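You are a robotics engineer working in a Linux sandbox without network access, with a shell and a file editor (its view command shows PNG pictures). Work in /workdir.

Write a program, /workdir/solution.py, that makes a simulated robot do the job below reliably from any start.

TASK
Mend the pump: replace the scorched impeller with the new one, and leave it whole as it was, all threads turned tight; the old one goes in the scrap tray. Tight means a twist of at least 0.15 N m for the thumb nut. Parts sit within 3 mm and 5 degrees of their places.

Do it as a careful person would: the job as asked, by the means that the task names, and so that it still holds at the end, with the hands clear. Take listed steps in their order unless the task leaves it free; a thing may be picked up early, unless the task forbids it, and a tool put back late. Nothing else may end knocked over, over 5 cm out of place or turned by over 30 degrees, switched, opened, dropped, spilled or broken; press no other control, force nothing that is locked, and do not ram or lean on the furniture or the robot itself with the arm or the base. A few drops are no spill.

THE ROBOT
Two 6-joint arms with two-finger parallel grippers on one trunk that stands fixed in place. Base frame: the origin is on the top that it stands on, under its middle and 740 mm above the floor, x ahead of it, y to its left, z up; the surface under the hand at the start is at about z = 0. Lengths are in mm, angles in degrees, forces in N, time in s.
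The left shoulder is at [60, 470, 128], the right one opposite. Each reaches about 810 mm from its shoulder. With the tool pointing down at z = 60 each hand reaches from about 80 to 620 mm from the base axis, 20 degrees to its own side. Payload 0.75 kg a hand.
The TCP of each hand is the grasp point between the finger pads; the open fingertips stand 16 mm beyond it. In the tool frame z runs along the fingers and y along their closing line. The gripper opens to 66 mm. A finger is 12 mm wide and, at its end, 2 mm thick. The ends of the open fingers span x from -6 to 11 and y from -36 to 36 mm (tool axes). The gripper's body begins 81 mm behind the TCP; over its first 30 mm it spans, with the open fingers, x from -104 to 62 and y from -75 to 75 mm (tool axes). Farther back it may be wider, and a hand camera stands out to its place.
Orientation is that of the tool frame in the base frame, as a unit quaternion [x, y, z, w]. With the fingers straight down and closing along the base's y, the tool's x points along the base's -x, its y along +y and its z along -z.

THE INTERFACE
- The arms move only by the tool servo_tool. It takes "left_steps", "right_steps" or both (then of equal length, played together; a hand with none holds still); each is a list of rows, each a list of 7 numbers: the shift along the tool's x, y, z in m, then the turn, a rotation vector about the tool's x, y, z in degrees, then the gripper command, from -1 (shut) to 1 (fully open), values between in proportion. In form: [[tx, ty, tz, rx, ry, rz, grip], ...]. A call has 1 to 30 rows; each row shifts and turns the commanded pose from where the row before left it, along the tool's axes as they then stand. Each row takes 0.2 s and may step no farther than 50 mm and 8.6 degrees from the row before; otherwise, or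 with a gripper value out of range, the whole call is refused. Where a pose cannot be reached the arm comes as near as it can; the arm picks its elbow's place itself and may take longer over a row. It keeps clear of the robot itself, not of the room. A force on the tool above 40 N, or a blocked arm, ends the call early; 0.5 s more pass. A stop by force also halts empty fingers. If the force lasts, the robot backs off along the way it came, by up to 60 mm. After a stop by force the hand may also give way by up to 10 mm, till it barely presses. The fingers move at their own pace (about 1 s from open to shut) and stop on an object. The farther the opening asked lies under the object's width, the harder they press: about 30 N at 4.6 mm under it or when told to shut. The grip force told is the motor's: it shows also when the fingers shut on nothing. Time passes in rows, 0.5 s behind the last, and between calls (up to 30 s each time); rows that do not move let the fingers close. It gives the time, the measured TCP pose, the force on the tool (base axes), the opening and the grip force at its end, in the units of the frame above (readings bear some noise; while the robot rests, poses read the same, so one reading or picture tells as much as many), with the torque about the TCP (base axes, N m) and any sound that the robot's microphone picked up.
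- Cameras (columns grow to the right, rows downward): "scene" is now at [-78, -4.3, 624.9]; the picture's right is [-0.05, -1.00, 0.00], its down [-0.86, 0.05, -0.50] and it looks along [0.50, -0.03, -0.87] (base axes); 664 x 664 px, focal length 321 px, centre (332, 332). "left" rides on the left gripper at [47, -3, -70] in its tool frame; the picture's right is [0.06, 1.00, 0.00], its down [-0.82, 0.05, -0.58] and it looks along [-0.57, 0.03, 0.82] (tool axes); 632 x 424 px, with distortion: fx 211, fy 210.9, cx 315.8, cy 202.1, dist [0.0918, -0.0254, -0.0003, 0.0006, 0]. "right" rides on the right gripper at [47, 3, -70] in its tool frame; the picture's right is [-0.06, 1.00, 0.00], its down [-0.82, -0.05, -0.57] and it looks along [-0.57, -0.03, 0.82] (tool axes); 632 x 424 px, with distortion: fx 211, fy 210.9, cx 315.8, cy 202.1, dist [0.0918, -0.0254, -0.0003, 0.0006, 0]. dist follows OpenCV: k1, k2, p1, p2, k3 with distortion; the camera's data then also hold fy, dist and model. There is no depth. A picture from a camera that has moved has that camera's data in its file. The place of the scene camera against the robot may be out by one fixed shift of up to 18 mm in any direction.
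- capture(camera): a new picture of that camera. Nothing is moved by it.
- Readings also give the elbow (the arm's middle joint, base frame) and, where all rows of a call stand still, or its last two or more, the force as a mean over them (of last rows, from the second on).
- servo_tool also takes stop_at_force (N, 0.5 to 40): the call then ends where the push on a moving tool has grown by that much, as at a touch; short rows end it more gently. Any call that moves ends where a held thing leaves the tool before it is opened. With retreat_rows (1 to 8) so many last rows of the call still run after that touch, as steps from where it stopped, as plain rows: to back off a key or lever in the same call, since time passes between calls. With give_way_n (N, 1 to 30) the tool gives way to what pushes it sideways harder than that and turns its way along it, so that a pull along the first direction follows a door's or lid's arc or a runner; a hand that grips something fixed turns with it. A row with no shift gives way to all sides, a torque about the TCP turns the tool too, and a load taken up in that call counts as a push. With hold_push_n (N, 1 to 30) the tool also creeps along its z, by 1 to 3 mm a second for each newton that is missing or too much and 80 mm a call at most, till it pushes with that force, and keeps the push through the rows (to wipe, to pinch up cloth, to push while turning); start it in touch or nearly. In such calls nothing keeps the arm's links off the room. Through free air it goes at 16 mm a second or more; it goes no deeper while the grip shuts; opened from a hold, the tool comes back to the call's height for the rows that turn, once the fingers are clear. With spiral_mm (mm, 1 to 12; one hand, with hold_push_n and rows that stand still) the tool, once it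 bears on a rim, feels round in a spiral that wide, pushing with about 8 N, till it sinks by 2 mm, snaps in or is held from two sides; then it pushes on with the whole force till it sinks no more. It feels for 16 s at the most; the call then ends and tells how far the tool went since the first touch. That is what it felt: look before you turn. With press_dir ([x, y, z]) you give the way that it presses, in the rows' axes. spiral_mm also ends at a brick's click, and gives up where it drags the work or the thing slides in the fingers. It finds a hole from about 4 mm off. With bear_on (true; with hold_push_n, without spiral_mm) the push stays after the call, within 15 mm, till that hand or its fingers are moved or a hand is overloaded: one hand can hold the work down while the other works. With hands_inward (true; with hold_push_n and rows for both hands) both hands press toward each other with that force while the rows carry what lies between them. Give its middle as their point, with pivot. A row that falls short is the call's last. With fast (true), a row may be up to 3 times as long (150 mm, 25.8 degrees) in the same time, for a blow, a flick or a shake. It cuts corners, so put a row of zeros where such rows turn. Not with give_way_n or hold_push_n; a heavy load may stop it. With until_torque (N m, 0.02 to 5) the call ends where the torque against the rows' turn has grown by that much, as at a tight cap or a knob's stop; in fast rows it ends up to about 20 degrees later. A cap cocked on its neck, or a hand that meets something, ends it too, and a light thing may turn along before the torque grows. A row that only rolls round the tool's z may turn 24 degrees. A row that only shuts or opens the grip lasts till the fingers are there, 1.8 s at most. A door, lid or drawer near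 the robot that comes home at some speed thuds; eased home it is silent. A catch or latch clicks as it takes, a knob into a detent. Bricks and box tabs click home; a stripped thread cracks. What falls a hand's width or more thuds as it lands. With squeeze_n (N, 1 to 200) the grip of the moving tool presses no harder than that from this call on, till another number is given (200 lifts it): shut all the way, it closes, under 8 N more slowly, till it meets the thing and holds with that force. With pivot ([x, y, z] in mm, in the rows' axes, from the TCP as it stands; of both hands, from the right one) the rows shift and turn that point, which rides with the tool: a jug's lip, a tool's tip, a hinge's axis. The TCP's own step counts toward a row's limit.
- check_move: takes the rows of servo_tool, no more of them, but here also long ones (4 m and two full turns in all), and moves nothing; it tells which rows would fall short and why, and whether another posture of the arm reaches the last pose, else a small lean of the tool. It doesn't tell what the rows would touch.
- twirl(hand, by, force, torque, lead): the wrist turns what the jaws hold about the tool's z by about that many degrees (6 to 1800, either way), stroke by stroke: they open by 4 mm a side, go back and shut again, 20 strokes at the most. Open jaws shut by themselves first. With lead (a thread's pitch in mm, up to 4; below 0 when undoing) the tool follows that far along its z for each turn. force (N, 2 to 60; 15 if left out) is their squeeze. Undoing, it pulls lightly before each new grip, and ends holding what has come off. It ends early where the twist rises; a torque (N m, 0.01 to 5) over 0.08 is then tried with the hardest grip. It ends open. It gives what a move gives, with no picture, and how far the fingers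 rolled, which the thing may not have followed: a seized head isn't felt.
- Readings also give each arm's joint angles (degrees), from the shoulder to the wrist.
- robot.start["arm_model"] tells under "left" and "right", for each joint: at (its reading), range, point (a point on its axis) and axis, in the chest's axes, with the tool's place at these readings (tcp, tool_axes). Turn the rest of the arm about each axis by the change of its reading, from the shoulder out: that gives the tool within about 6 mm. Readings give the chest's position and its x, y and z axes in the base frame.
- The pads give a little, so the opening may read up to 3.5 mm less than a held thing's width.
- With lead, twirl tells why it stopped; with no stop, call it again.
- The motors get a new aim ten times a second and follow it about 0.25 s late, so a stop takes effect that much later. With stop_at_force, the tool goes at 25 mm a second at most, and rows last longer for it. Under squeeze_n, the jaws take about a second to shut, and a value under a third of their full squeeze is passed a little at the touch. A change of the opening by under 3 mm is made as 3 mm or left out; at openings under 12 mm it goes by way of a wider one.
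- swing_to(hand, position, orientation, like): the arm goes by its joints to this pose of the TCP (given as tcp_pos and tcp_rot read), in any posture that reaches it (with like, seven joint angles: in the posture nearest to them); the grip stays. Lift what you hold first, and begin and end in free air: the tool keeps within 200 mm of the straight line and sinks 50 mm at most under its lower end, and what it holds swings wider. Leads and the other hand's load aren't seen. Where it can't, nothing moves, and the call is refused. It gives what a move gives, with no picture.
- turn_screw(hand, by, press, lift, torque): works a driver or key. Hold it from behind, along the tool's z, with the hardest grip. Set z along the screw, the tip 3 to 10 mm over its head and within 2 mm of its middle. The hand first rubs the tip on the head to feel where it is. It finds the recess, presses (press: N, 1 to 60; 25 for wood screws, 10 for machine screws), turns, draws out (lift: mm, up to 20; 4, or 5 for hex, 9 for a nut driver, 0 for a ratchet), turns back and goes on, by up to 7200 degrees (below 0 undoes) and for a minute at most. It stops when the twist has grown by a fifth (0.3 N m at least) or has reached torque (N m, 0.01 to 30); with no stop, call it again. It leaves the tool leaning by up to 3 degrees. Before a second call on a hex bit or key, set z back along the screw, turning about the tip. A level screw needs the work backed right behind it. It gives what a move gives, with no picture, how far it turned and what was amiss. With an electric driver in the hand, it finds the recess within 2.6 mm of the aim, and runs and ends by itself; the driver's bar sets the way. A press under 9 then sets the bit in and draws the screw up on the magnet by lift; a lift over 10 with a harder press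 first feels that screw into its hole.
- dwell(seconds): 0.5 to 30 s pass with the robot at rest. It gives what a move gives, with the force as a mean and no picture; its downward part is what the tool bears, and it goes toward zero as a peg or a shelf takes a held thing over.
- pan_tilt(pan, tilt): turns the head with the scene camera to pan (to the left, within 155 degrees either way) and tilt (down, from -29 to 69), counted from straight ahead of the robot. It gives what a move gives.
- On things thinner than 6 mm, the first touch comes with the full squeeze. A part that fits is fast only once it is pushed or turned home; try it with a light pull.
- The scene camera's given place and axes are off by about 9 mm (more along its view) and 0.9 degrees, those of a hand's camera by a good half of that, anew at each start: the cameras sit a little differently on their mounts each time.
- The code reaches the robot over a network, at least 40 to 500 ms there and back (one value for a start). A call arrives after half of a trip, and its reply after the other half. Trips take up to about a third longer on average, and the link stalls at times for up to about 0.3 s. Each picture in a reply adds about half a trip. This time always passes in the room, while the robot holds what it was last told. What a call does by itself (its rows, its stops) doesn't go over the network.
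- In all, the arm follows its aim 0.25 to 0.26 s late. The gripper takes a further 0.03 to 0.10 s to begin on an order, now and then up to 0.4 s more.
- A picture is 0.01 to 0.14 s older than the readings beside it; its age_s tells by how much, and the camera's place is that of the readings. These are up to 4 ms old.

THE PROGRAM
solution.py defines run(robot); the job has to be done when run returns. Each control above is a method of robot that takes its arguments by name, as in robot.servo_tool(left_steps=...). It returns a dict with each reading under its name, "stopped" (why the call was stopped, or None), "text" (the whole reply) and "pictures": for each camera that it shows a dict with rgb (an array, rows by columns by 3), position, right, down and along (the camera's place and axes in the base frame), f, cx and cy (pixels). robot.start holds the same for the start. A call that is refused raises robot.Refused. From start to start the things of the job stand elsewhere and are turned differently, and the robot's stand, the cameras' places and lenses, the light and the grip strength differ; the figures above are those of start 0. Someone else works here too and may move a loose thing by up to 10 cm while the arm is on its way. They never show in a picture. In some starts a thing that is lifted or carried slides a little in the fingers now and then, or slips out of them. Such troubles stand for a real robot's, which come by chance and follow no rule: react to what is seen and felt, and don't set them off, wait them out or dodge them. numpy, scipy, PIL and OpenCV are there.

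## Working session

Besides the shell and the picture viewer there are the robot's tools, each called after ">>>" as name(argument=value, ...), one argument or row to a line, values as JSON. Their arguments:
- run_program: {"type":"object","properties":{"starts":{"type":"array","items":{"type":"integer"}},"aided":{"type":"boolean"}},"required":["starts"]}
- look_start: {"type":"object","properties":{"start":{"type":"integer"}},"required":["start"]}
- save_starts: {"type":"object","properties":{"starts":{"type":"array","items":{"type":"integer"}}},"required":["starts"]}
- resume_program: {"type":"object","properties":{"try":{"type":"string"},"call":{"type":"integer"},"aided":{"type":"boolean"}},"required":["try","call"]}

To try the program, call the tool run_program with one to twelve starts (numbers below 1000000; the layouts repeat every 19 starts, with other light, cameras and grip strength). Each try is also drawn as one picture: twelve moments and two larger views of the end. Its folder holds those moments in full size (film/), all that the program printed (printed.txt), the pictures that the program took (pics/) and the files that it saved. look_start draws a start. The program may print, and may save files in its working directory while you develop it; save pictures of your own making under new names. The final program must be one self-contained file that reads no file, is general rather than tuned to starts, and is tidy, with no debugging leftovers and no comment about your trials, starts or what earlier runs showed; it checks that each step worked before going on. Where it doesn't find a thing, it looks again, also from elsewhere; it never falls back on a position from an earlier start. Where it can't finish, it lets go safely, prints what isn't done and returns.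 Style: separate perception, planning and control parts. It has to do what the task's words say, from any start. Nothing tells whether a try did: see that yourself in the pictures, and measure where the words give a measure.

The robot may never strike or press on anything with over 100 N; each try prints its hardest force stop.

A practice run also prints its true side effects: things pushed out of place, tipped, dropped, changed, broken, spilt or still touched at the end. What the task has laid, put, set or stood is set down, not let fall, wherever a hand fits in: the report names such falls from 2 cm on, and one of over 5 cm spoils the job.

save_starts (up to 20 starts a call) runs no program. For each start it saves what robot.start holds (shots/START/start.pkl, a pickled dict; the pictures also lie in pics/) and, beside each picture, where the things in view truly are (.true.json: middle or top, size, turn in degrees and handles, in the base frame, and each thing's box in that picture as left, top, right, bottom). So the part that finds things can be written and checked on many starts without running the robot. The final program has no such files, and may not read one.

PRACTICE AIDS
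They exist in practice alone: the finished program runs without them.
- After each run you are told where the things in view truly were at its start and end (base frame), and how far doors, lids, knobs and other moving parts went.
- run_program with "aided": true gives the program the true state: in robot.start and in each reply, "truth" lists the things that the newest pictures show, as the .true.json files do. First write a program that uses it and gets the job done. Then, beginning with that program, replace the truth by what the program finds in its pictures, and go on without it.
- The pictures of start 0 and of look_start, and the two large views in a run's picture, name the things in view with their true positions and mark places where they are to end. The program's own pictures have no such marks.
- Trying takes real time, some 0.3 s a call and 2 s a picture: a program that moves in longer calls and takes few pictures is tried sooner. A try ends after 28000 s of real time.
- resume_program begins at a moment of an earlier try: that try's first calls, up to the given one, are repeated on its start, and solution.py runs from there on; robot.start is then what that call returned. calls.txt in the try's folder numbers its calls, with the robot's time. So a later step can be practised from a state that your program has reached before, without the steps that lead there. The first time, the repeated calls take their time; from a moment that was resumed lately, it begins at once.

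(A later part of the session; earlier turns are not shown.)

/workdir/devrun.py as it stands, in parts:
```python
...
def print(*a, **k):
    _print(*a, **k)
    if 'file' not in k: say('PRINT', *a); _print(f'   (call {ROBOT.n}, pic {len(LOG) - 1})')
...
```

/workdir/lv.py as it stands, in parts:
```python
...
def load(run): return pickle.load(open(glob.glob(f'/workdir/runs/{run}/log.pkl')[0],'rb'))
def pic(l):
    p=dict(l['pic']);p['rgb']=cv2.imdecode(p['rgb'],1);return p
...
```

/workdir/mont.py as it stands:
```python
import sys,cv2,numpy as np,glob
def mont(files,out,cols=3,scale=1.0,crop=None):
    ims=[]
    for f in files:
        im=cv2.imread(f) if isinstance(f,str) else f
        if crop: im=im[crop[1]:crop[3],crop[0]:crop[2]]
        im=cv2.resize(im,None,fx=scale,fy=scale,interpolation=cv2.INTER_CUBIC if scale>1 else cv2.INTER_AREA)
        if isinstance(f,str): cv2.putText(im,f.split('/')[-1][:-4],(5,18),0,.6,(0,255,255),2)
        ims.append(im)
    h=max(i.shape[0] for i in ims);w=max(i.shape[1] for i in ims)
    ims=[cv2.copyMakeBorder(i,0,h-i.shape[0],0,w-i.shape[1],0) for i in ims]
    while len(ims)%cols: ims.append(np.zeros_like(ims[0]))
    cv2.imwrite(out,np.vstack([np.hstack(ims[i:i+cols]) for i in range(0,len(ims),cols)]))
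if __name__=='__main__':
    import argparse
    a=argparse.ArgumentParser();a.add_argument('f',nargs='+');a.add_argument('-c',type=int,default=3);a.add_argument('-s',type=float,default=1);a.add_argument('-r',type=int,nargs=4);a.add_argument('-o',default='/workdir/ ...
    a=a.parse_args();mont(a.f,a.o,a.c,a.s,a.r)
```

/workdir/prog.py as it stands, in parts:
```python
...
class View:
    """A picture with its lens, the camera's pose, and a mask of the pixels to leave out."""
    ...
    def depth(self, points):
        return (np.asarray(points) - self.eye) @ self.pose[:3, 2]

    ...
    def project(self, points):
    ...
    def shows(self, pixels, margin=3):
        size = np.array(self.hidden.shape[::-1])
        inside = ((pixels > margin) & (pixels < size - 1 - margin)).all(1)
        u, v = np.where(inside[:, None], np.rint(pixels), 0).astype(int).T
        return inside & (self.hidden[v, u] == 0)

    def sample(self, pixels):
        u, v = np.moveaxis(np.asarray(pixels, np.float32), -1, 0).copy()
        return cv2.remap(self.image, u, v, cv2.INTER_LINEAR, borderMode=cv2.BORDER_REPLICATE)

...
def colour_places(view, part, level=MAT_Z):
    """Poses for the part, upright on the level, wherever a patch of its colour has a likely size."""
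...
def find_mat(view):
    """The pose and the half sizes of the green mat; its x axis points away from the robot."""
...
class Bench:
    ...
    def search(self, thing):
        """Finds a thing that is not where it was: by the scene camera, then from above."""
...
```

>>> run_program(
  starts=[147,148,149,150,151,152,153,154,155,156,157,158],
  aided=true,
)

```text
start 147: the program ran to its end; ended at 614 s after 350 calls; force stops 0; side effects: none; picture: runs/068_start147/film.png
truly, at the start (base frame, mm): pump housing middle [273.0, 20.0, 113.0], turned -90.0 degrees; new impeller middle [163.0, -43.0, 14.0], turned -61.0 degrees; thumb nut middle [327.0, 20.0, 118.0], turned -90.0 degrees; thumb nut middle [259.0, 63.0, 118.0], turned -90.0 degrees; thumb nut middle [259.0, -24.0, 118.0], turned -90.0 degrees; scorched impeller middle [279.0, 20.0, 98.0], turned -90.0 degrees; pump scrap top [281.0, -195.0, 15.0], turned -90.0 degrees; pump motor middle [280.0, 20.0, 67.0], turned -90.0 degrees; scrap tray middle [281.0, -195.0, 25.0], turned -90.0 degrees; pump job board middle [341.0, 20.0, 17.0], turned -90.0 degrees; pump leaflet middle [611.0, -250.0, 133.0], turned -90.0 degrees
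truly, at the end (base frame, mm): pump housing middle [272.0, 19.0, 113.0], turned -90.0 degrees; new impeller middle [163.0, -43.0, 14.0], turned -62.0 degrees; thumb nut middle [426.0, 57.0, 18.0], turned -78.0 degrees; thumb nut middle [266.0, 225.0, 18.0], turned -41.0 degrees; thumb nut middle [295.0, 285.0, 18.0], turned -159.0 degrees; pump scrap top [281.0, -195.0, 15.0], turned -90.0 degrees; pump motor middle [279.0, 19.0, 67.0], turned -90.0 degrees; pump job board middle [341.0, 20.0, 17.0], turned -90.0 degrees; scrap tray middle [281.0, -195.0, 25.0], turned -90.0 degrees; pump leaflet middle [611.0, -250.0, 133.0], turned -90.0 degrees
0 find the pump call 0 | FAULT [('drop', 1, 0.46), ('drop', 2, 0.38), ('drop', 3, 0.6)]
1 take off nut 1 call 12 | the thumb nut slipped out of the fingers; trying again
   (call 79, pic 22)
2 take off nut 2 call 156 | the thumb nut slipped out of the fingers; trying again
   (call 222, pic 58)
3 take off nut 3 call 254 | the thumb nut slipped out of the fingers; trying again
   (call 320, pic 84)
DONE 613.3 630
   (call 350, pic 90)

start 148: the program ran to its end; ended at 559 s after 288 calls; force stops 0; side effects: none; picture: runs/068_start148/film.png
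truly, at the start (base frame, mm): pump housing middle [273.0, -30.0, 113.0], turned -90.0 degrees; new impeller middle [195.0, 146.0, 20.0], turned 101.0 degrees; thumb nut middle [327.0, -30.0, 118.0], turned -90.0 degrees; thumb nut middle [259.0, 13.0, 118.0], turned -90.0 degrees; thumb nut middle [259.0, -74.0, 118.0], turned -90.0 degrees; pump scrap top [281.0, -245.0, 15.0], turned -90.0 degrees; scrap tray middle [281.0, -245.0, 25.0], turned -90.0 degrees; pump motor middle [280.0, -30.0, 67.0], turned -90.0 degrees; pump job board middle [341.0, -30.0, 17.0], turned -90.0 degrees; pump leaflet middle [620.0, -305.0, 133.0], turned -89.0 degrees
truly, at the end (base frame, mm): pump housing middle [273.0, -30.0, 113.0], turned -90.0 degrees; new impeller middle [195.0, 146.0, 20.0], turned 101.0 degrees; thumb nut middle [404.0, -251.0, 18.0], turned 135.0 degrees; thumb nut middle [403.0, -319.0, 18.0], turned -31.0 degrees; thumb nut middle [441.0, -278.0, 18.0], turned -81.0 degrees; pump scrap top [281.0, -245.0, 15.0], turned -90.0 degrees; scrap tray middle [281.0, -245.0, 25.0], turned -90.0 degrees; pump leaflet middle [620.0, -305.0, 133.0], turned -89.0 degrees; pump job board middle [341.0, -30.0, 17.0], turned -90.0 degrees; pump motor middle [280.0, -30.0, 67.0], turned -90.0 degrees
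0 find the pump call 0 | FAULT [('drop', 1, 0.66), ('drop', 2, 0.01), ('drop', 3, 0.58)]
1 take off nut 1 call 12 | the thumb nut slipped out of the fingers; trying again
   (call 70, pic 22)
2 take off nut 2 call 98 | the thumb nut slipped out of the fingers; trying again
   (call 155, pic 46)
3 take off nut 3 call 188 | the thumb nut slipped out of the fingers; trying again
   (call 251, pic 70)
DONE 558.9 574
   (call 288, pic 77)

start 149: the program ran to its end; ended at 622 s after 322 calls; force stops 0; side effects: none; picture: runs/068_start149/film.png
truly, at the start (base frame, mm): pump housing middle [273.0, -80.0, 113.0], turned -90.0 degrees; new impeller middle [159.0, -28.0, 13.0], turned 77.0 degrees; thumb nut middle [327.0, -80.0, 118.0], turned -90.0 degrees; thumb nut middle [259.0, -36.0, 118.0], turned -90.0 degrees; thumb nut middle [259.0, -123.0, 118.0], turned -90.0 degrees; pump scrap top [281.0, -295.0, 15.0], turned -90.0 degrees; scrap tray middle [281.0, -295.0, 25.0], turned -90.0 degrees; pump motor middle [280.0, -80.0, 67.0], turned -90.0 degrees; pump job board middle [341.0, -80.0, 17.0], turned -90.0 degrees; pump leaflet middle [613.0, -329.0, 133.0], turned -89.0 degrees
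truly, at the end (base frame, mm): pump housing middle [274.0, -80.0, 113.0], turned -90.0 degrees; new impeller middle [158.0, -28.0, 13.0], turned 77.0 degrees; thumb nut middle [426.0, -44.0, 18.0], turned 41.0 degrees; thumb nut middle [415.0, -286.0, 18.0], turned 101.0 degrees; thumb nut middle [413.0, -362.0, 18.0], turned 53.0 degrees; pump scrap top [281.0, -295.0, 15.0], turned -90.0 degrees; scrap tray middle [281.0, -295.0, 25.0], turned -90.0 degrees; pump leaflet middle [613.0, -329.0, 133.0], turned -89.0 degrees; pump job board middle [341.0, -80.0, 17.0], turned -90.0 degrees; pump motor middle [281.0, -80.0, 67.0], turned -90.0 degrees
0 find the pump call 0 | FAULT [('drop', 1, 0.33), ('drop', 2, 0.29), ('drop', 3, 0.24)]
1 take off nut 1 call 12 | the thumb nut slipped out of the fingers; trying again
   (call 74, pic 23)
2 take off nut 2 call 105 | the thumb nut slipped out of the fingers; trying again
   (call 164, pic 46)
3 take off nut 3 call 205 | the thumb nut slipped out of the fingers; trying again
   (call 258, pic 73)
DONE 621.5 673
   (call 322, pic 88)

start 150: the program ran to its end; ended at 561 s after 304 calls; force stops 0; side effects: none; picture: runs/068_start150/film.png
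truly, at the start (base frame, mm): pump housing middle [273.0, 20.0, 113.0], turned -90.0 degrees; new impeller middle [280.0, 200.0, 20.0], turned 152.0 degrees; thumb nut middle [327.0, 20.0, 118.0], turned -90.0 degrees; thumb nut middle [259.0, 64.0, 118.0], turned -90.0 degrees; thumb nut middle [259.0, -23.0, 118.0], turned -90.0 degrees; scorched impeller middle [279.0, 20.0, 98.0], turned -90.0 degrees; pump scrap top [281.0, -195.0, 15.0], turned -90.0 degrees; pump motor middle [280.0, 20.0, 67.0], turned -90.0 degrees; scrap tray middle [281.0, -195.0, 25.0], turned -90.0 degrees; pump job board middle [341.0, 20.0, 17.0], turned -90.0 degrees; pump leaflet middle [613.0, -238.0, 133.0], turned -91.0 degrees
truly, at the end (base frame, mm): pump housing middle [273.0, 20.0, 113.0], turned -90.0 degrees; new impeller middle [280.0, 200.0, 20.0], turned 152.0 degrees; thumb nut middle [427.0, 56.0, 18.0], turned -172.0 degrees; thumb nut middle [390.0, 129.0, 18.0], turned 4.0 degrees; thumb nut middle [269.0, 275.0, 18.0], turned 52.0 degrees; pump scrap top [281.0, -195.0, 15.0], turned -90.0 degrees; pump motor middle [280.0, 20.0, 67.0], turned -90.0 degrees; pump job board middle [341.0, 20.0, 17.0], turned -90.0 degrees; scrap tray middle [281.0, -195.0, 25.0], turned -90.0 degrees; pump leaflet middle [613.0, -238.0, 133.0], turned -91.0 degrees
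0 find the pump call 0 | FAULT [('drop', 1, 0.04), ('drop', 2, 0.32), ('drop', 3, 0.21)]
1 take off nut 1 call 12 | the thumb nut slipped out of the fingers; trying again
   (call 77, pic 22)
2 take off nut 2 call 111 | the thumb nut slipped out of the fingers; trying again
   (call 173, pic 45)
3 take off nut 3 call 212 | the thumb nut slipped out of the fingers; trying again
   (call 269, pic 72)
DONE 560.9 551
   (call 304, pic 78)

start 151: the program ran to its end; ended at 628 s after 348 calls; force stops 0; side effects: none; picture: runs/068_start151/film.png
truly, at the start (base frame, mm): pump housing middle [273.0, 20.0, 113.0], turned -90.0 degrees; new impeller middle [178.0, 132.0, 18.0], turned -4.0 degrees; thumb nut middle [327.0, 20.0, 118.0], turned -90.0 degrees; thumb nut middle [259.0, 63.0, 118.0], turned -90.0 degrees; thumb nut middle [259.0, -24.0, 118.0], turned -90.0 degrees; pump scrap top [281.0, -195.0, 15.0], turned -90.0 degrees; scrap tray middle [281.0, -195.0, 25.0], turned -90.0 degrees; pump motor middle [280.0, 20.0, 67.0], turned -90.0 degrees; pump job board middle [341.0, 20.0, 17.0], turned -90.0 degrees; pump leaflet middle [611.0, -250.0, 133.0], turned -90.0 degrees
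truly, at the end (base frame, mm): pump housing middle [272.0, 20.0, 113.0], turned -90.0 degrees; new impeller middle [177.0, 132.0, 18.0], turned -4.0 degrees; thumb nut middle [427.0, 53.0, 18.0], turned 156.0 degrees; thumb nut middle [271.0, 225.0, 18.0], turned 177.0 degrees; thumb nut middle [299.0, 281.0, 18.0], turned 26.0 degrees; pump scrap top [281.0, -195.0, 15.0], turned -90.0 degrees; pump motor middle [279.0, 20.0, 67.0], turned -90.0 degrees; pump job board middle [341.0, 20.0, 17.0], turned -90.0 degrees; scrap tray middle [281.0, -195.0, 25.0], turned -90.0 degrees; pump leaflet middle [611.0, -250.0, 133.0], turned -90.0 degrees
0 find the pump call 0 | FAULT [('drop', 1, 0.44), ('drop', 2, 0.52), ('drop', 3, 0.01)]
1 take off nut 1 call 12 | the thumb nut slipped out of the fingers; trying again
   (call 62, pic 22)
2 take off nut 2 call 130 | the thumb nut slipped out of the fingers; trying again
   (call 192, pic 56)
3 take off nut 3 call 261 | the thumb nut slipped out of the fingers; trying again
   (call 316, pic 90)
DONE 628.1 637
   (call 348, pic 97)

start 152: the program ran to its end; ended at 744 s after 398 calls; force stops 0; side effects: none; picture: runs/068_start152/film.png
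truly, at the start (base frame, mm): pump housing middle [273.0, 20.0, 113.0], turned -90.0 degrees; new impeller middle [230.0, 237.0, 20.0], turned 24.0 degrees; thumb nut middle [327.0, 20.0, 118.0], turned -90.0 degrees; thumb nut middle [259.0, 64.0, 118.0], turned -90.0 degrees; thumb nut middle [259.0, -23.0, 118.0], turned -90.0 degrees; scorched impeller middle [279.0, 20.0, 98.0], turned -90.0 degrees; pump scrap top [281.0, -195.0, 15.0], turned -90.0 degrees; pump motor middle [280.0, 20.0, 67.0], turned -90.0 degrees; pump job board middle [341.0, 20.0, 17.0], turned -90.0 degrees; scrap tray middle [281.0, -195.0, 25.0], turned -90.0 degrees; pump leaflet middle [611.0, -250.0, 133.0], turned -90.0 degrees
truly, at the end (base frame, mm): pump housing middle [273.0, 21.0, 113.0], turned -90.0 degrees; new impeller middle [241.0, 182.0, 20.0], turned 27.0 degrees; thumb nut middle [428.0, 47.0, 18.0], turned -149.0 degrees; thumb nut middle [298.0, 276.0, 18.0], turned 34.0 degrees; thumb nut middle [359.0, 305.0, 18.0], turned -126.0 degrees; pump scrap top [281.0, -195.0, 15.0], turned -90.0 degrees; pump job board middle [341.0, 20.0, 17.0], turned -90.0 degrees; pump motor middle [280.0, 21.0, 67.0], turned -90.0 degrees; scrap tray middle [281.0, -195.0, 25.0], turned -90.0 degrees; pump leaflet middle [611.0, -250.0, 133.0], turned -90.0 degrees
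0 find the pump call 0 | FAULT [('drop', 1, 0.59), ('drop', 2, 0.66), ('drop', 3, 0.44)]
1 take off nut 1 call 12 | the thumb nut slipped out of the fingers; trying again
   (call 62, pic 22)
2 take off nut 2 call 134 | the thumb nut slipped out of the fingers; trying again
   (call 202, pic 51)
3 take off nut 3 call 283 | the thumb nut slipped out of the fingers; trying again
   (call 343, pic 88)
DONE 743.5 770
   (call 398, pic 100)

start 153: the program ran to its end; ended at 745 s after 382 calls; force stops 0; side effects: none; picture: runs/068_start153/film.png
truly, at the start (base frame, mm): pump housing middle [273.0, -80.0, 113.0], turned -90.0 degrees; new impeller middle [203.0, 127.0, 20.0], turned 153.0 degrees; thumb nut middle [327.0, -80.0, 118.0], turned -90.0 degrees; thumb nut middle [259.0, -37.0, 118.0], turned -90.0 degrees; thumb nut middle [259.0, -124.0, 118.0], turned -90.0 degrees; pump scrap top [281.0, -295.0, 15.0], turned -90.0 degrees; pump motor middle [280.0, -80.0, 67.0], turned -90.0 degrees; scrap tray middle [281.0, -295.0, 25.0], turned -90.0 degrees; pump job board middle [341.0, -80.0, 17.0], turned -90.0 degrees; pump leaflet middle [615.0, -415.0, 133.0], turned -90.0 degrees
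truly, at the end (base frame, mm): pump housing middle [273.0, -80.0, 113.0], turned -90.0 degrees; new impeller middle [203.0, 127.0, 20.0], turned 154.0 degrees; thumb nut middle [426.0, -51.0, 18.0], turned 171.0 degrees; thumb nut middle [404.0, -297.0, 18.0], turned -33.0 degrees; thumb nut middle [444.0, -349.0, 18.0], turned 99.0 degrees; pump scrap top [281.0, -295.0, 15.0], turned -90.0 degrees; pump leaflet middle [615.0, -415.0, 133.0], turned -90.0 degrees; scrap tray middle [281.0, -295.0, 25.0], turned -90.0 degrees; pump job board middle [341.0, -80.0, 17.0], turned -90.0 degrees; pump motor middle [280.0, -80.0, 67.0], turned -90.0 degrees
0 find the pump call 0 | FAULT [('drop', 1, 0.14), ('drop', 2, 0.15), ('drop', 3, 0.5)]
1 take off nut 1 call 12 | the thumb nut slipped out of the fingers; trying again
   (call 72, pic 22)
2 take off nut 2 call 102 | the thumb nut slipped out of the fingers; trying again
   (call 155, pic 44)
3 take off nut 3 call 185 | the thumb nut slipped out of the fingers; trying again
   (call 242, pic 67)
something lies where the thumb nut is to go; trying again
   (call 341, pic 90)
DONE 744.6 768
   (call 382, pic 99)

start 154: the program ran to its end; ended at 533 s after 298 calls; force stops 0; side effects: none; picture: runs/068_start154/film.png
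truly, at the start (base frame, mm): pump housing middle [273.0, -130.0, 113.0], turned -90.0 degrees; new impeller middle [191.0, 83.0, 20.0], turned 159.0 degrees; thumb nut middle [327.0, -130.0, 118.0], turned -90.0 degrees; thumb nut middle [259.0, -87.0, 118.0], turned -90.0 degrees; thumb nut middle [259.0, -174.0, 118.0], turned -90.0 degrees; pump scrap top [281.0, -345.0, 15.0], turned -90.0 degrees; scrap tray middle [281.0, -345.0, 25.0], turned -90.0 degrees; pump motor middle [280.0, -130.0, 67.0], turned -90.0 degrees; pump job board middle [341.0, -130.0, 17.0], turned -90.0 degrees; pump leaflet middle [611.0, -400.0, 133.0], turned -90.0 degrees
truly, at the end (base frame, mm): pump housing middle [273.0, -130.0, 113.0], turned -90.0 degrees; new impeller middle [191.0, 83.0, 20.0], turned 159.0 degrees; thumb nut middle [406.0, -210.0, 18.0], turned 147.0 degrees; thumb nut middle [437.0, -131.0, 18.0], turned -30.0 degrees; thumb nut middle [396.0, -281.0, 18.0], turned 159.0 degrees; pump scrap top [281.0, -345.0, 15.0], turned -90.0 degrees; scrap tray middle [281.0, -345.0, 25.0], turned -90.0 degrees; pump job board middle [341.0, -130.0, 17.0], turned -90.0 degrees; pump motor middle [280.0, -130.0, 67.0], turned -90.0 degrees; pump leaflet middle [611.0, -400.0, 133.0], turned -90.0 degrees
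0 find the pump call 0 | FAULT [('drop', 1, 0.08), ('drop', 2, 0.46), ('drop', 3, 0.6)]
1 take off nut 1 call 12 | the thumb nut slipped out of the fingers; trying again
   (call 68, pic 23)
2 take off nut 2 call 100 | the thumb nut slipped out of the fingers; trying again
   (call 156, pic 47)
3 take off nut 3 call 209 | the thumb nut slipped out of the fingers; trying again
   (call 269, pic 75)
DONE 533.2 552
   (call 298, pic 81)

start 155: the program ran to its end; ended at 717 s after 371 calls; force stops 0; side effects: none; picture: runs/068_start155/film.png
truly, at the start (base frame, mm): pump housing middle [273.0, -130.0, 113.0], turned -90.0 degrees; new impeller middle [158.0, -56.0, 13.0], turned -51.0 degrees; thumb nut middle [327.0, -130.0, 118.0], turned -90.0 degrees; thumb nut middle [259.0, -86.0, 118.0], turned -90.0 degrees; thumb nut middle [259.0, -173.0, 118.0], turned -90.0 degrees; pump scrap top [281.0, -345.0, 15.0], turned -90.0 degrees; scrap tray middle [281.0, -345.0, 25.0], turned -90.0 degrees; pump leaflet middle [611.0, -400.0, 133.0], turned -90.0 degrees
truly, at the end (base frame, mm): pump housing middle [273.0, -130.0, 113.0], turned -90.0 degrees; new impeller middle [158.0, -56.0, 9.0], turned -51.0 degrees; thumb nut middle [353.0, 5.0, 18.0], turned 176.0 degrees; thumb nut middle [412.0, -58.0, 18.0], turned 54.0 degrees; pump scrap top [281.0, -345.0, 15.0], turned -90.0 degrees; pump motor middle [280.0, -130.0, 67.0], turned -90.0 degrees; pump job board middle [341.0, -130.0, 17.0], turned -90.0 degrees; scrap tray middle [281.0, -345.0, 25.0], turned -90.0 degrees; pump leaflet middle [611.0, -400.0, 133.0], turned -90.0 degrees
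0 find the pump call 0 | FAULT [('drop', 1, 0.18), ('drop', 2, 0.44), ('drop', 3, 0.54)]
1 take off nut 1 call 12 | the thumb nut slipped out of the fingers; trying again
   (call 72, pic 22)
2 take off nut 2 call 104 | the thumb nut slipped out of the fingers; trying again
   (call 161, pic 45)
3 take off nut 3 call 262 | the thumb nut slipped out of the fingers; trying again
   (call 321, pic 87)
GIVING UP the thumb nut is out of reach
   (call 371, pic 110)

start 156: the program ran to its end; ended at 848 s after 421 calls; force stops 1, the hardest at 49 N; side effects: none; picture: runs/068_start156/film.png
truly, at the start (base frame, mm): pump housing middle [273.0, 20.0, 113.0], turned -90.0 degrees; new impeller middle [166.0, 72.0, 14.0], turned -67.0 degrees; thumb nut middle [327.0, 20.0, 118.0], turned -90.0 degrees; thumb nut middle [259.0, 63.0, 118.0], turned -90.0 degrees; thumb nut middle [259.0, -24.0, 118.0], turned -90.0 degrees; scorched impeller middle [279.0, 20.0, 98.0], turned -90.0 degrees; pump scrap top [281.0, -195.0, 15.0], turned -90.0 degrees; pump motor middle [280.0, 20.0, 67.0], turned -90.0 degrees; pump job board middle [341.0, 20.0, 17.0], turned -90.0 degrees; scrap tray middle [281.0, -195.0, 25.0], turned -90.0 degrees; pump leaflet middle [611.0, -250.0, 133.0], turned -90.0 degrees
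truly, at the end (base frame, mm): pump housing middle [238.0, 57.0, 113.0], turned -77.0 degrees; new impeller middle [139.0, 96.0, 13.0], turned -59.0 degrees; thumb nut middle [425.0, 52.0, 18.0], turned 77.0 degrees; thumb nut middle [123.0, 369.0, 11.0], turned 162.0 degrees; thumb nut middle [234.0, 11.0, 118.0], turned -76.0 degrees; pump scrap top [262.0, -164.0, 15.0], turned -89.0 degrees; scrap tray middle [262.0, -164.0, 25.0], turned -89.0 degrees; pump motor middle [245.0, 58.0, 67.0], turned -77.0 degrees; pump job board middle [321.0, 49.0, 17.0], turned -89.0 degrees; pump leaflet middle [611.0, -250.0, 133.0], turned -90.0 degrees
0 find the pump call 0 | FAULT [('drop', 1, 0.49), ('drop', 2, 0.45), ('drop', 3, 0.09)]
1 take off nut 1 call 12 | the thumb nut slipped out of the fingers; trying again
   (call 87, pic 23)
the left arm was stopped: stopped in row 7 (left hand): the force on the tool passed its limit at 49 N (the readings are from after the stop); the commanded pose is now the measured one; trying again
   (call 97, pic 25)
the fingers do not get round the thumb nut; trying again
   (call 133, pic 32)
2 take off nut 2 call 217 | the pump is not seen clearly; trying again
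   (call 220, pic 51)
the thumb nut slipped out of the fingers; trying again
   (call 291, pic 70)
the left arm was stopped: out of reach; trying again
   (call 384, pic 108)
the left arm was stopped: out of reach; trying again
   (call 391, pic 109)
the left arm was stopped: out of reach; trying again
   (call 396, pic 109)
the left arm was stopped: out of reach; trying again
   (call 401, pic 109)
the left arm was stopped: out of reach; trying again
   (call 406, pic 109)
the left arm was stopped: out of reach; trying again
   (call 411, pic 109)
the left arm was stopped: out of reach; trying again
   (call 416, pic 109)
GIVING UP the left arm was stopped: out of reach
   (call 421, pic 109)

start 157: the program ran to its end; ended at 771 s after 422 calls; force stops 0; side effects: none; picture: runs/068_start157/film.png
truly, at the start (base frame, mm): pump housing middle [273.0, 20.0, 113.0], turned -90.0 degrees; new impeller middle [246.0, 152.0, 20.0], turned -61.0 degrees; thumb nut middle [327.0, 20.0, 118.0], turned -90.0 degrees; thumb nut middle [259.0, 64.0, 118.0], turned -90.0 degrees; thumb nut middle [259.0, -23.0, 118.0], turned -90.0 degrees; scorched impeller middle [279.0, 20.0, 98.0], turned -90.0 degrees; pump scrap top [281.0, -195.0, 15.0], turned -90.0 degrees; scrap tray middle [281.0, -195.0, 25.0], turned -90.0 degrees; pump motor middle [280.0, 20.0, 67.0], turned -90.0 degrees; pump job board middle [341.0, 20.0, 17.0], turned -90.0 degrees; pump leaflet middle [617.0, -271.0, 133.0], turned -89.0 degrees
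truly, at the end (base frame, mm): pump housing middle [273.0, 21.0, 113.0], turned -90.0 degrees; new impeller middle [225.0, 181.0, 20.0], turned -75.0 degrees; thumb nut middle [428.0, 59.0, 18.0], turned -168.0 degrees; thumb nut middle [270.0, 230.0, 18.0], turned 107.0 degrees; thumb nut middle [303.0, 292.0, 18.0], turned -124.0 degrees; pump scrap top [281.0, -195.0, 15.0], turned -90.0 degrees; pump motor middle [280.0, 21.0, 67.0], turned -90.0 degrees; pump job board middle [341.0, 20.0, 17.0], turned -90.0 degrees; scrap tray middle [281.0, -195.0, 25.0], turned -90.0 degrees; pump leaflet middle [617.0, -271.0, 133.0], turned -89.0 degrees
0 find the pump call 0 | FAULT [('drop', 1, 0.6), ('drop', 2, 0.35), ('drop', 3, 0.16)]
1 take off nut 1 call 12 | the thumb nut slipped out of the fingers; trying again
   (call 85, pic 23)
2 take off nut 2 call 148 | the thumb nut slipped out of the fingers; trying again
   (call 199, pic 53)
3 take off nut 3 call 306 | the thumb nut slipped out of the fingers; trying again
   (call 386, pic 103)
DONE 770.9 828
   (call 422, pic 109)

start 158: the program ran to its end; ended at 11 s after 11 calls; force stops 0; side effects: none; picture: runs/068_start158/film.png
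truly, at the start (base frame, mm): pump housing middle [273.0, -130.0, 113.0], turned -90.0 degrees; new impeller middle [231.0, 47.0, 20.0], turned 16.0 degrees; thumb nut middle [327.0, -130.0, 118.0], turned -90.0 degrees; thumb nut middle [259.0, -86.0, 118.0], turned -90.0 degrees; thumb nut middle [259.0, -173.0, 118.0], turned -90.0 degrees; pump scrap top [281.0, -345.0, 15.0], turned -90.0 degrees; scrap tray middle [281.0, -345.0, 25.0], turned -90.0 degrees; pump motor middle [280.0, -130.0, 67.0], turned -90.0 degrees; pump job board middle [341.0, -130.0, 17.0], turned -90.0 degrees; pump leaflet middle [617.0, -405.0, 133.0], turned -90.0 degrees
truly, at the end (base frame, mm): pump housing middle [273.0, -130.0, 113.0], turned -90.0 degrees; new impeller middle [231.0, 47.0, 20.0], turned 16.0 degrees; thumb nut middle [327.0, -130.0, 118.0], turned -90.0 degrees; thumb nut middle [259.0, -86.0, 118.0], turned -90.0 degrees; thumb nut middle [259.0, -173.0, 118.0], turned -90.0 degrees; pump scrap top [281.0, -345.0, 15.0], turned -90.0 degrees; scrap tray middle [281.0, -345.0, 25.0], turned -90.0 degrees; pump motor middle [280.0, -130.0, 67.0], turned -90.0 degrees; pump job board middle [341.0, -130.0, 17.0], turned -90.0 degrees; pump leaflet middle [617.0, -405.0, 133.0], turned -90.0 degrees
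0 find the pump call 0 | FAULT [('drop', 1, 0.27), ('drop', 2, 0.38), ('drop', 3, 0.48)]
GIVING UP the pump is not found
   (call 11, pic 4)
```

```bash
cd /workdir; cat runs/068_start158/trace.txt | cut -c1-220 | head -40; ls runs/068_start158 runs/068_start158/pics; cat lv.py | head -40
```

```text
[0 t0 p-1] ===== 0 find the pump 
[0 t0 p-1] REST
[1 t2 p-1]   follow 6 l tip [265.71 390.62 232.99] F[ 2.2 -1.1  1.8] gap 65.9 err [-4.38  0.68  2.99] j [ 21. -26. 111.   0.  95.  21.]
[1 t2 p-1] REST
[2 t4 p-1]   follow 7 r tip [ 267.36 -389.78  231.8 ] F[2.1 2.2 1.5] gap 65.9 err [-2.8   0.06  1.79] j [ 21. -26. 112.   0.  94.  21.]
[3 t4 p0]     findpump  0 0 
[5 t6 p1]     findpump  0 0 
[7 t7 p2]     findpump  0 0 
[9 t9 p3]     findpump  0 0 
[11 t11 p4]     findpump  0 0 
[11 t11 p4] PRINT GIVING UP the pump is not found
[11 t11 p4] Traceback (most recent call last):
  File "solution.py", line 2313, in run
    repair.attempt(*step[1:], tries=TRIES)
    ~~~~~~~~~~~~~~^^^^^^^^^^^^^^^^^^^^^^^^
  File "solution.py", line 2338, in attempt
    return _attempt(self, step, *a, **k)
  File "solution.py", line 1941, in attempt
    return step(*arguments)
  File "solution.py", line 1958, in begin
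    self.worker = self.survey()
                  ~~~~~~~~~~~^^
  File "solution.py", line 1555, in survey
    raise Trouble('the pump is not found')
<run_path>.Trouble: the pump is not found

runs/068_start158:
calls.pkl
calls.txt
cp0.pkl
film
film.png
log.pkl
pics
printed.txt
solution.py
trace.txt

runs/068_start158/pics:
000_left.json
000_left.png
000_right.json
000_right.png
000_scene.json
000_scene.png
003_scene.json
003_scene.png
005_scene.json
005_scene.png
007_scene.json
007_scene.png
009_scene.json
009_scene.png
011_scene.json
011_scene.png
import pickle,sys,glob,cv2,numpy as np,argparse
from mont import mont
def load(run): return pickle.load(open(glob.glob(f'/workdir/runs/{run}/log.pkl')[0],'rb'))
def pic(l):
    p=dict(l['pic']);p['rgb']=cv2.imdecode(p['rgb'],1);return p
def getview(l):
    import prog
    v=prog.View(pic(l))
    if 'pose' in l: v.pose=l['pose']@l['mount'];v.hide_fingers(l['pose'],l['gap'])
    return v
def show(items,cols=3,scale=1,crop=None,fits=True):
    ims=[]
    for name,l in items:
        im=pic(l)['rgb'][:,:,::-1].copy();o=np.zeros(2)
        if crop: im=im[crop[1]:crop[3],crop[0]:crop[2]];o=np.array(crop[:2])
        im=cv2.resize(im,None,fx=scale,fy=scale,interpolation=cv2.INTER_CUBIC if scale>1 else cv2.INTER_AREA)
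        txt=''
        for f,col in zip(l['fits'][-3:] if fits else [],[(0,0,255),(255,0,255),(0,255,255)]):
            for p in f['pix']:
                q=(p-o+.5)*scale-.5;cv2.circle(im,(int(q[0]*16),int(q[1]*16)),14,col,-1,cv2.LINE_AA,4)
            txt+=f" {f['share']:.2f}"
        cv2.putText(im,f"{name} {l['where'][-40:]}{txt}",(3,14),0,.45,(0,255,255),1);ims.append(im)
    mont(ims,'/workdir/v/a.png',cols)
if __name__=='__main__':
    a=argparse.ArgumentParser();a.add_argument('i',nargs='+');a.add_argument('-c',type=int,default=3);a.add_argument('-s',type=float,default=1);a.add_argument('-r',type=int,nargs=4);a.add_argument('-n',action='store_true')
    a=a.parse_args();items=[]
    for x in a.i:
        if '_' in x: L=load(x);run=x
        else: items.append((run[-3:]+':'+x,L[int(x)]))
    show(items,a.c,a.s,a.r,not a.n)
```

```bash
cd /workdir; python lv.py 068_start158 0 1 2 3 -c 2 -s 1
```

```text
(no output)
```

View /workdir/v/a.png

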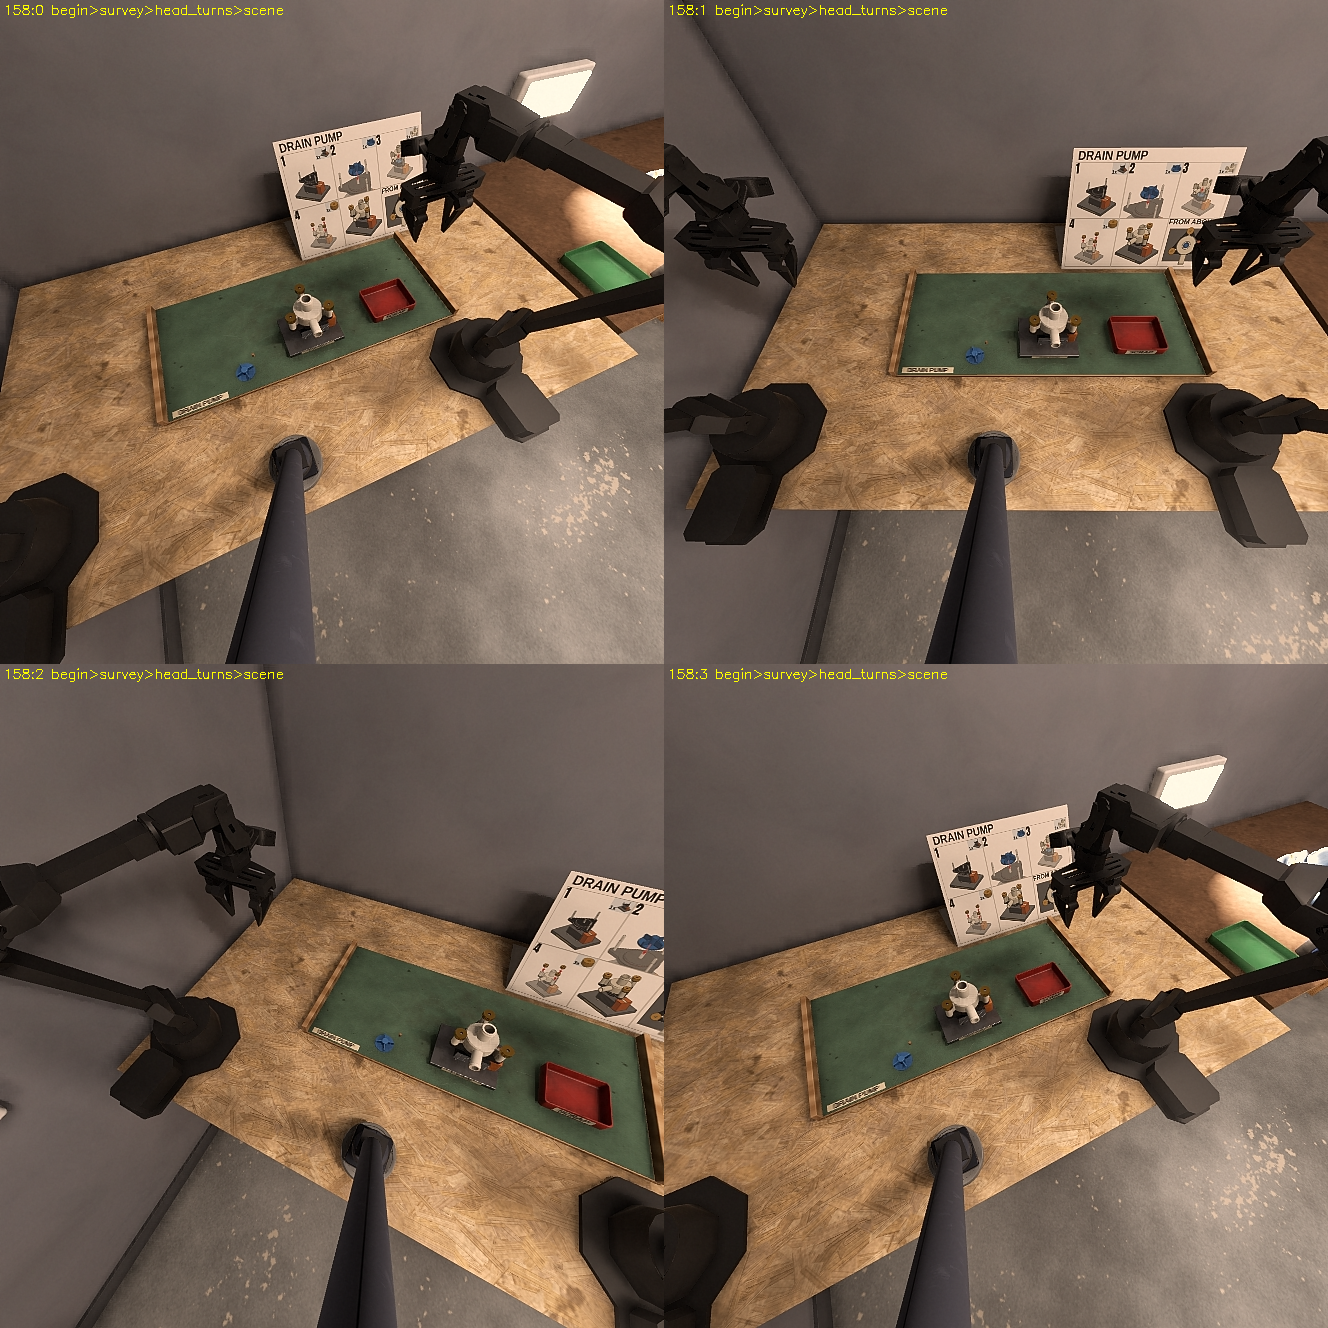

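```bash
cd /workdir; cat > t1.py <<'E'
import prog as P, numpy as np, cv2
from lv import load, pic
L=load('068_start158')
for l in L[:2]:
    v=P.View(pic(l)); raw=pic(l)['rgb']
    c=v.project([273,-130,111]); u,w=np.rint(c).astype(int)
    px=v.image[w-12:w+12,u-12:u+12].reshape(-1,3); px=px[px[:,1]>80]
    print('gain', np.median(v.image/np.maximum(raw,1),(0,1)), 'housing', np.median(px,0), np.percentile(px[:,0]/px[:,1],[10,50,90]), np.percentile(px[:,2]/px[:,1],[10,50,90]))
    m=P.find_mat(v); print(m[0][:3,3], m[1], [T[:3,3].round() for T in P.colour_places(v,P.HOUSING)])
    pixels=raw[::4,::4].reshape(-1,3).astype(float); r,g,b=pixels.T
    light=np.percentile(g,90); mat=pixels[(r<.85*g)&(b<1.03*g)&(g>min(30,light/4))]
    print(len(mat), np.median(mat/mat[:,1:2],0), np.percentile(mat[:,0]/mat[:,1],[5,25,50,75,95]))
E
python t1.py; ls shots | wc -l; ls runs | wc -l
```

```text
gain [0.9999703  0.99994737 0.9999325 ] housing [199.20233 171.69205 146.17914] [1.14765768 1.16252786 1.19796658] [0.80017734 0.85094428 0.8641781 ]
[356.16253662 114.44654846  11.        ] [149.59648132 109.45429993] [array([-371., -409.,   11.]), array([  417., -1520.,    11.]), array([1117., -374.,   11.]), array([1016., -665.,   11.]), array([1115., -496.,   11.])]
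162 [0.65617278 1.         0.58865248] [0.57142857 0.63275592 0.65617278 0.67876694 0.74989837]
gain [0.99999976 0.9999774  0.9999753 ] housing [198.474   171.83006 146.57768] [1.14509599 1.15971482 1.18822712] [0.81613104 0.85362092 0.86413303]
[352.19000244 104.30566406  11.        ] [148.36294556 117.63502502] [array([1022., -679.,   11.]), array([1122., -357.,   11.])]
6 [0.82295482 1.         0.96883754] [0.80932035 0.81323631 0.82295482 0.83634921 0.8469863 ]
79
227
```

```bash
cd /workdir; ls shots/5000 shots/5000/pics; cat runs/068_start158/pics/000_scene.json; echo; cat shots/5000/pics/000_scene.true.json | head -c 600; ls runs/059_start140/pics | head; ls *.py | tr '\n' ' '
```

```text
shots/5000:
pics
start.pkl

shots/5000/pics:
000_left.json
000_left.png
000_left.true.json
000_right.json
000_right.png
000_right.true.json
000_scene.json
000_scene.png
000_scene.true.json
{"position": [-82.3, -32.7, 627.0], "right": [-0.3868, -0.9221, 0.0], "down": [-0.7869, 0.3301, -0.5213], "along": [0.4807, -0.2017, -0.8534], "f": 288.2, "cx": 332.0, "cy": 332.0, "age_s": 0.029}
{"time_s": 0.0, "things": [{"name": "pump housing", "centre": [273.0, -130.0, 113.0], "size": [101.0, 123.0, 56.0], "yaw": -90.0, "tilt": 0, "foot_top_z": [85.0, 141.0], "box": [285, 231, 330, 278]}, {"name": "new impeller", "centre": [158.0, -56.0, 13.0], "size": [44.0, 44.0, 17.0], "yaw": -51.0, "tilt": 13, "foot_top_z": [-2.0, 27.0], "box": [287, 317, 307, 336]}, {"name": "thumb nut", "centre": [327.0, -130.0, 118.0], "size": [23.0, 22.0, 14.0], "yaw": -90.0, "tilt": 0, "foot_top_z": [111.0, 125.0], "box": [289, 221, 301, 233]}, {"name": "thumb nut", "centre": [259.0, -86.0, 118.0], "size":000_left.json
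000_left.png
000_right.json
000_right.png
000_scene.json
000_scene.png
004_scene.json
004_scene.png
006_left.json
006_left.png
arm.py base.py cfg.py cfg_f.py cfg_f1.py cfg_n.py cfg_r.py cl.py common.py dev.py devrun.py e1.py e2.py e3.py e4.py e5.py e6.py e7.py e8.py ed.py exp1.py exp10.py exp11.py exp12.py exp13.py exp14.py exp2.py exp3.py exp4.py exp5.py exp6.py exp7.py exp8.py exp9.py final_a.py fit1.py fit2.py fit3.py fit4.py fit5.py fit6.py fit7.py fit8.py fit9.py g1.py hand.py kin.py logview.py lv.py models.py mont.py plot.py plot2.py pm.py prog.py pv.py reg1.py reg2.py replay.py replay2.py solution.py t1.py t10.py t11.py t12.py t13.py t14.py t15.py t16.py t17.py t18.py t19.py t2.py t20.py t21.py t22.py t23.py t24.py t25.py t26.py t27.py t28.py t29.py t3.py t30.py t31.py t32.py t33.py t34.py t35.py t36.py t37.py t38.py t39.py t4.py t40.py t41.py t42.py t43.py t44.py t45.py t46.py t47.py t48.py t49.py t5.py t50.py t51.py t52.py t53.py t54.py t55.py t56.py t57.py t58.py t59.py t6.py t60.py t61.py t62.py t7.py t8.py t9.py tt.py vis.py xg.py xh.py xinj.py xp.py xq.py xw.py 
```

```bash
cd /workdir; cat > casts.py <<'E'
import prog as P, numpy as np, cv2, glob, json, re, pickle
P_bal=P.balanced
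def starts():
    d={}
    for f in sorted(glob.glob('runs/*_start*/pics/000_scene.png'))+sorted(glob.glob('shots/*/pics/000_scene.png')):
        n=int(re.search(r'(?:start|shots/)(\d+)',f).group(1)); d.setdefault(n,f[:-13])
    return d
PY={}
for n in range(19):
    t=json.load(open(f'shots/{n}/pics/000_scene.true.json'))['things']
    PY[n]=[x for x in t if x['name']=='pump housing'][0]['centre'][1]
def picture(d,cam):
    p=json.load(open(d+f'000_{cam}.json')); p['rgb']=cv2.imread(d+f'000_{cam}.png')[:,:,::-1]; return p
def raw_view(p):
    P.balanced=lambda im: im
    v=P.View(p); P.balanced=P_bal; return v
def mat_pixels(v,y):
    g=np.array([[x,y+dy,11] for x in range(215,470,8) for dy in range(-280,290,8) if not(abs(dy)<100 or abs(dy+215)<90 and x<380)])
    px=v.project(g); ok=v.shows(px)&(v.depth(g)>30)
    if ok.sum()<100: return None
    return v.sample(px[ok][None])[0]
if __name__=='__main__':
    out=[]
    for n,d in starts().items():
        for cam in ('scene','left','right'):
            v=raw_view(picture(d,cam)); c=mat_pixels(v,PY[n%19])
            if c is None: continue
            c=c[(c[:,0]*c[:,2]<.85*c[:,1]**2)&(c[:,1]>12)&(c[:,0]<1.05*c[:,1])]
            if len(c)<60: print('few',n,cam); continue
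            m=np.median(c/c[:,1:2],0); out.append((n,cam,m[0],m[2],np.median(c[:,1])))
    pickle.dump(out,open('casts.pkl','wb'))
    for cam in ('scene','left','right'):
        a=np.array([o[2:] for o in out if o[1]==cam]); print(cam,len(a))
        for k,nm in ((a[:,0],'r'),(a[:,1],'b'),(a[:,0]*a[:,1],'rb'),(a[:,2],'g')): print('  ',nm,np.percentile(k,[0,1,5,25,50,75,95,99,100]).round(3))
    for o in sorted(out,key=lambda o:-o[2])[:8]: print(o)
    for o in sorted(out,key=lambda o:-o[3])[:8]: print(o)
E
python casts.py
```

```text
scene 206
   r [0.635 0.675 0.696 0.73  0.75  0.771 0.8   0.824 0.884]
   b [0.734 0.766 0.791 0.819 0.838 0.863 0.895 0.925 0.932]
   rb [0.557 0.586 0.6   0.62  0.631 0.642 0.659 0.666 0.675]
   g [ 67.057  70.119  76.623  84.473  91.125 100.543 110.79  118.677 123.261]
left 206
   r [0.673 0.681 0.702 0.732 0.751 0.769 0.803 0.827 0.921]
   b [0.753 0.77  0.789 0.82  0.841 0.866 0.906 0.927 0.947]
   rb [0.577 0.583 0.599 0.621 0.632 0.645 0.664 0.686 0.693]
   g [ 67.718  70.479  77.008  84.815  94.024 101.179 115.82  125.344 139.311]
right 206
   r [0.674 0.693 0.713 0.739 0.756 0.774 0.803 0.825 0.838]
   b [0.756 0.758 0.788 0.814 0.836 0.858 0.893 0.91  0.955]
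   rb [0.521 0.586 0.603 0.619 0.632 0.647 0.662 0.668 0.688]
   g [ 26.254  67.892  73.735  83.227  91.219 101.752 112.87  119.192 146.118]
(109, 'left', np.float32(0.920524), np.float32(0.752728), np.float32(72.86128))
(158, 'scene', np.float32(0.8842237), np.float32(0.7341665), np.float32(80.77133))
(108, 'right', np.float32(0.8383163), np.float32(0.78484523), np.float32(79.5612))
(95, 'left', np.float32(0.82992417), np.float32(0.7934843), np.float32(87.8689))
(49, 'right', np.float32(0.8291857), np.float32(0.7915243), np.float32(83.221634))
(82, 'left', np.float32(0.8266705), np.float32(0.76657206), np.float32(89.81376))
(117, 'right', np.float32(0.8251027), np.float32(0.7627696), np.float32(77.92695))
(81, 'left', np.float32(0.8244841), np.float32(0.796005), np.float32(76.81131))
(22, 'right', np.float32(0.69957316), np.float32(0.95546544), np.float32(89.82918))
(9, 'left', np.float32(0.6732346), np.float32(0.9466162), np.float32(99.881744))
(22, 'scene', np.float32(0.721033), np.float32(0.931844), np.float32(96.031296))
(98, 'left', np.float32(0.6833824), np.float32(0.9314855), np.float32(78.55504))
(5041, 'left', np.float32(0.68636775), np.float32(0.9271483), np.float32(97.695816))
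(51, 'scene', np.float32(0.6822096), np.float32(0.9266324), np.float32(84.98417))
(125, 'scene', np.float32(0.7071395), np.float32(0.9255449), np.float32(98.79816))
(63, 'right', np.float32(0.705767), np.float32(0.9214404), np.float32(101.77151))
```

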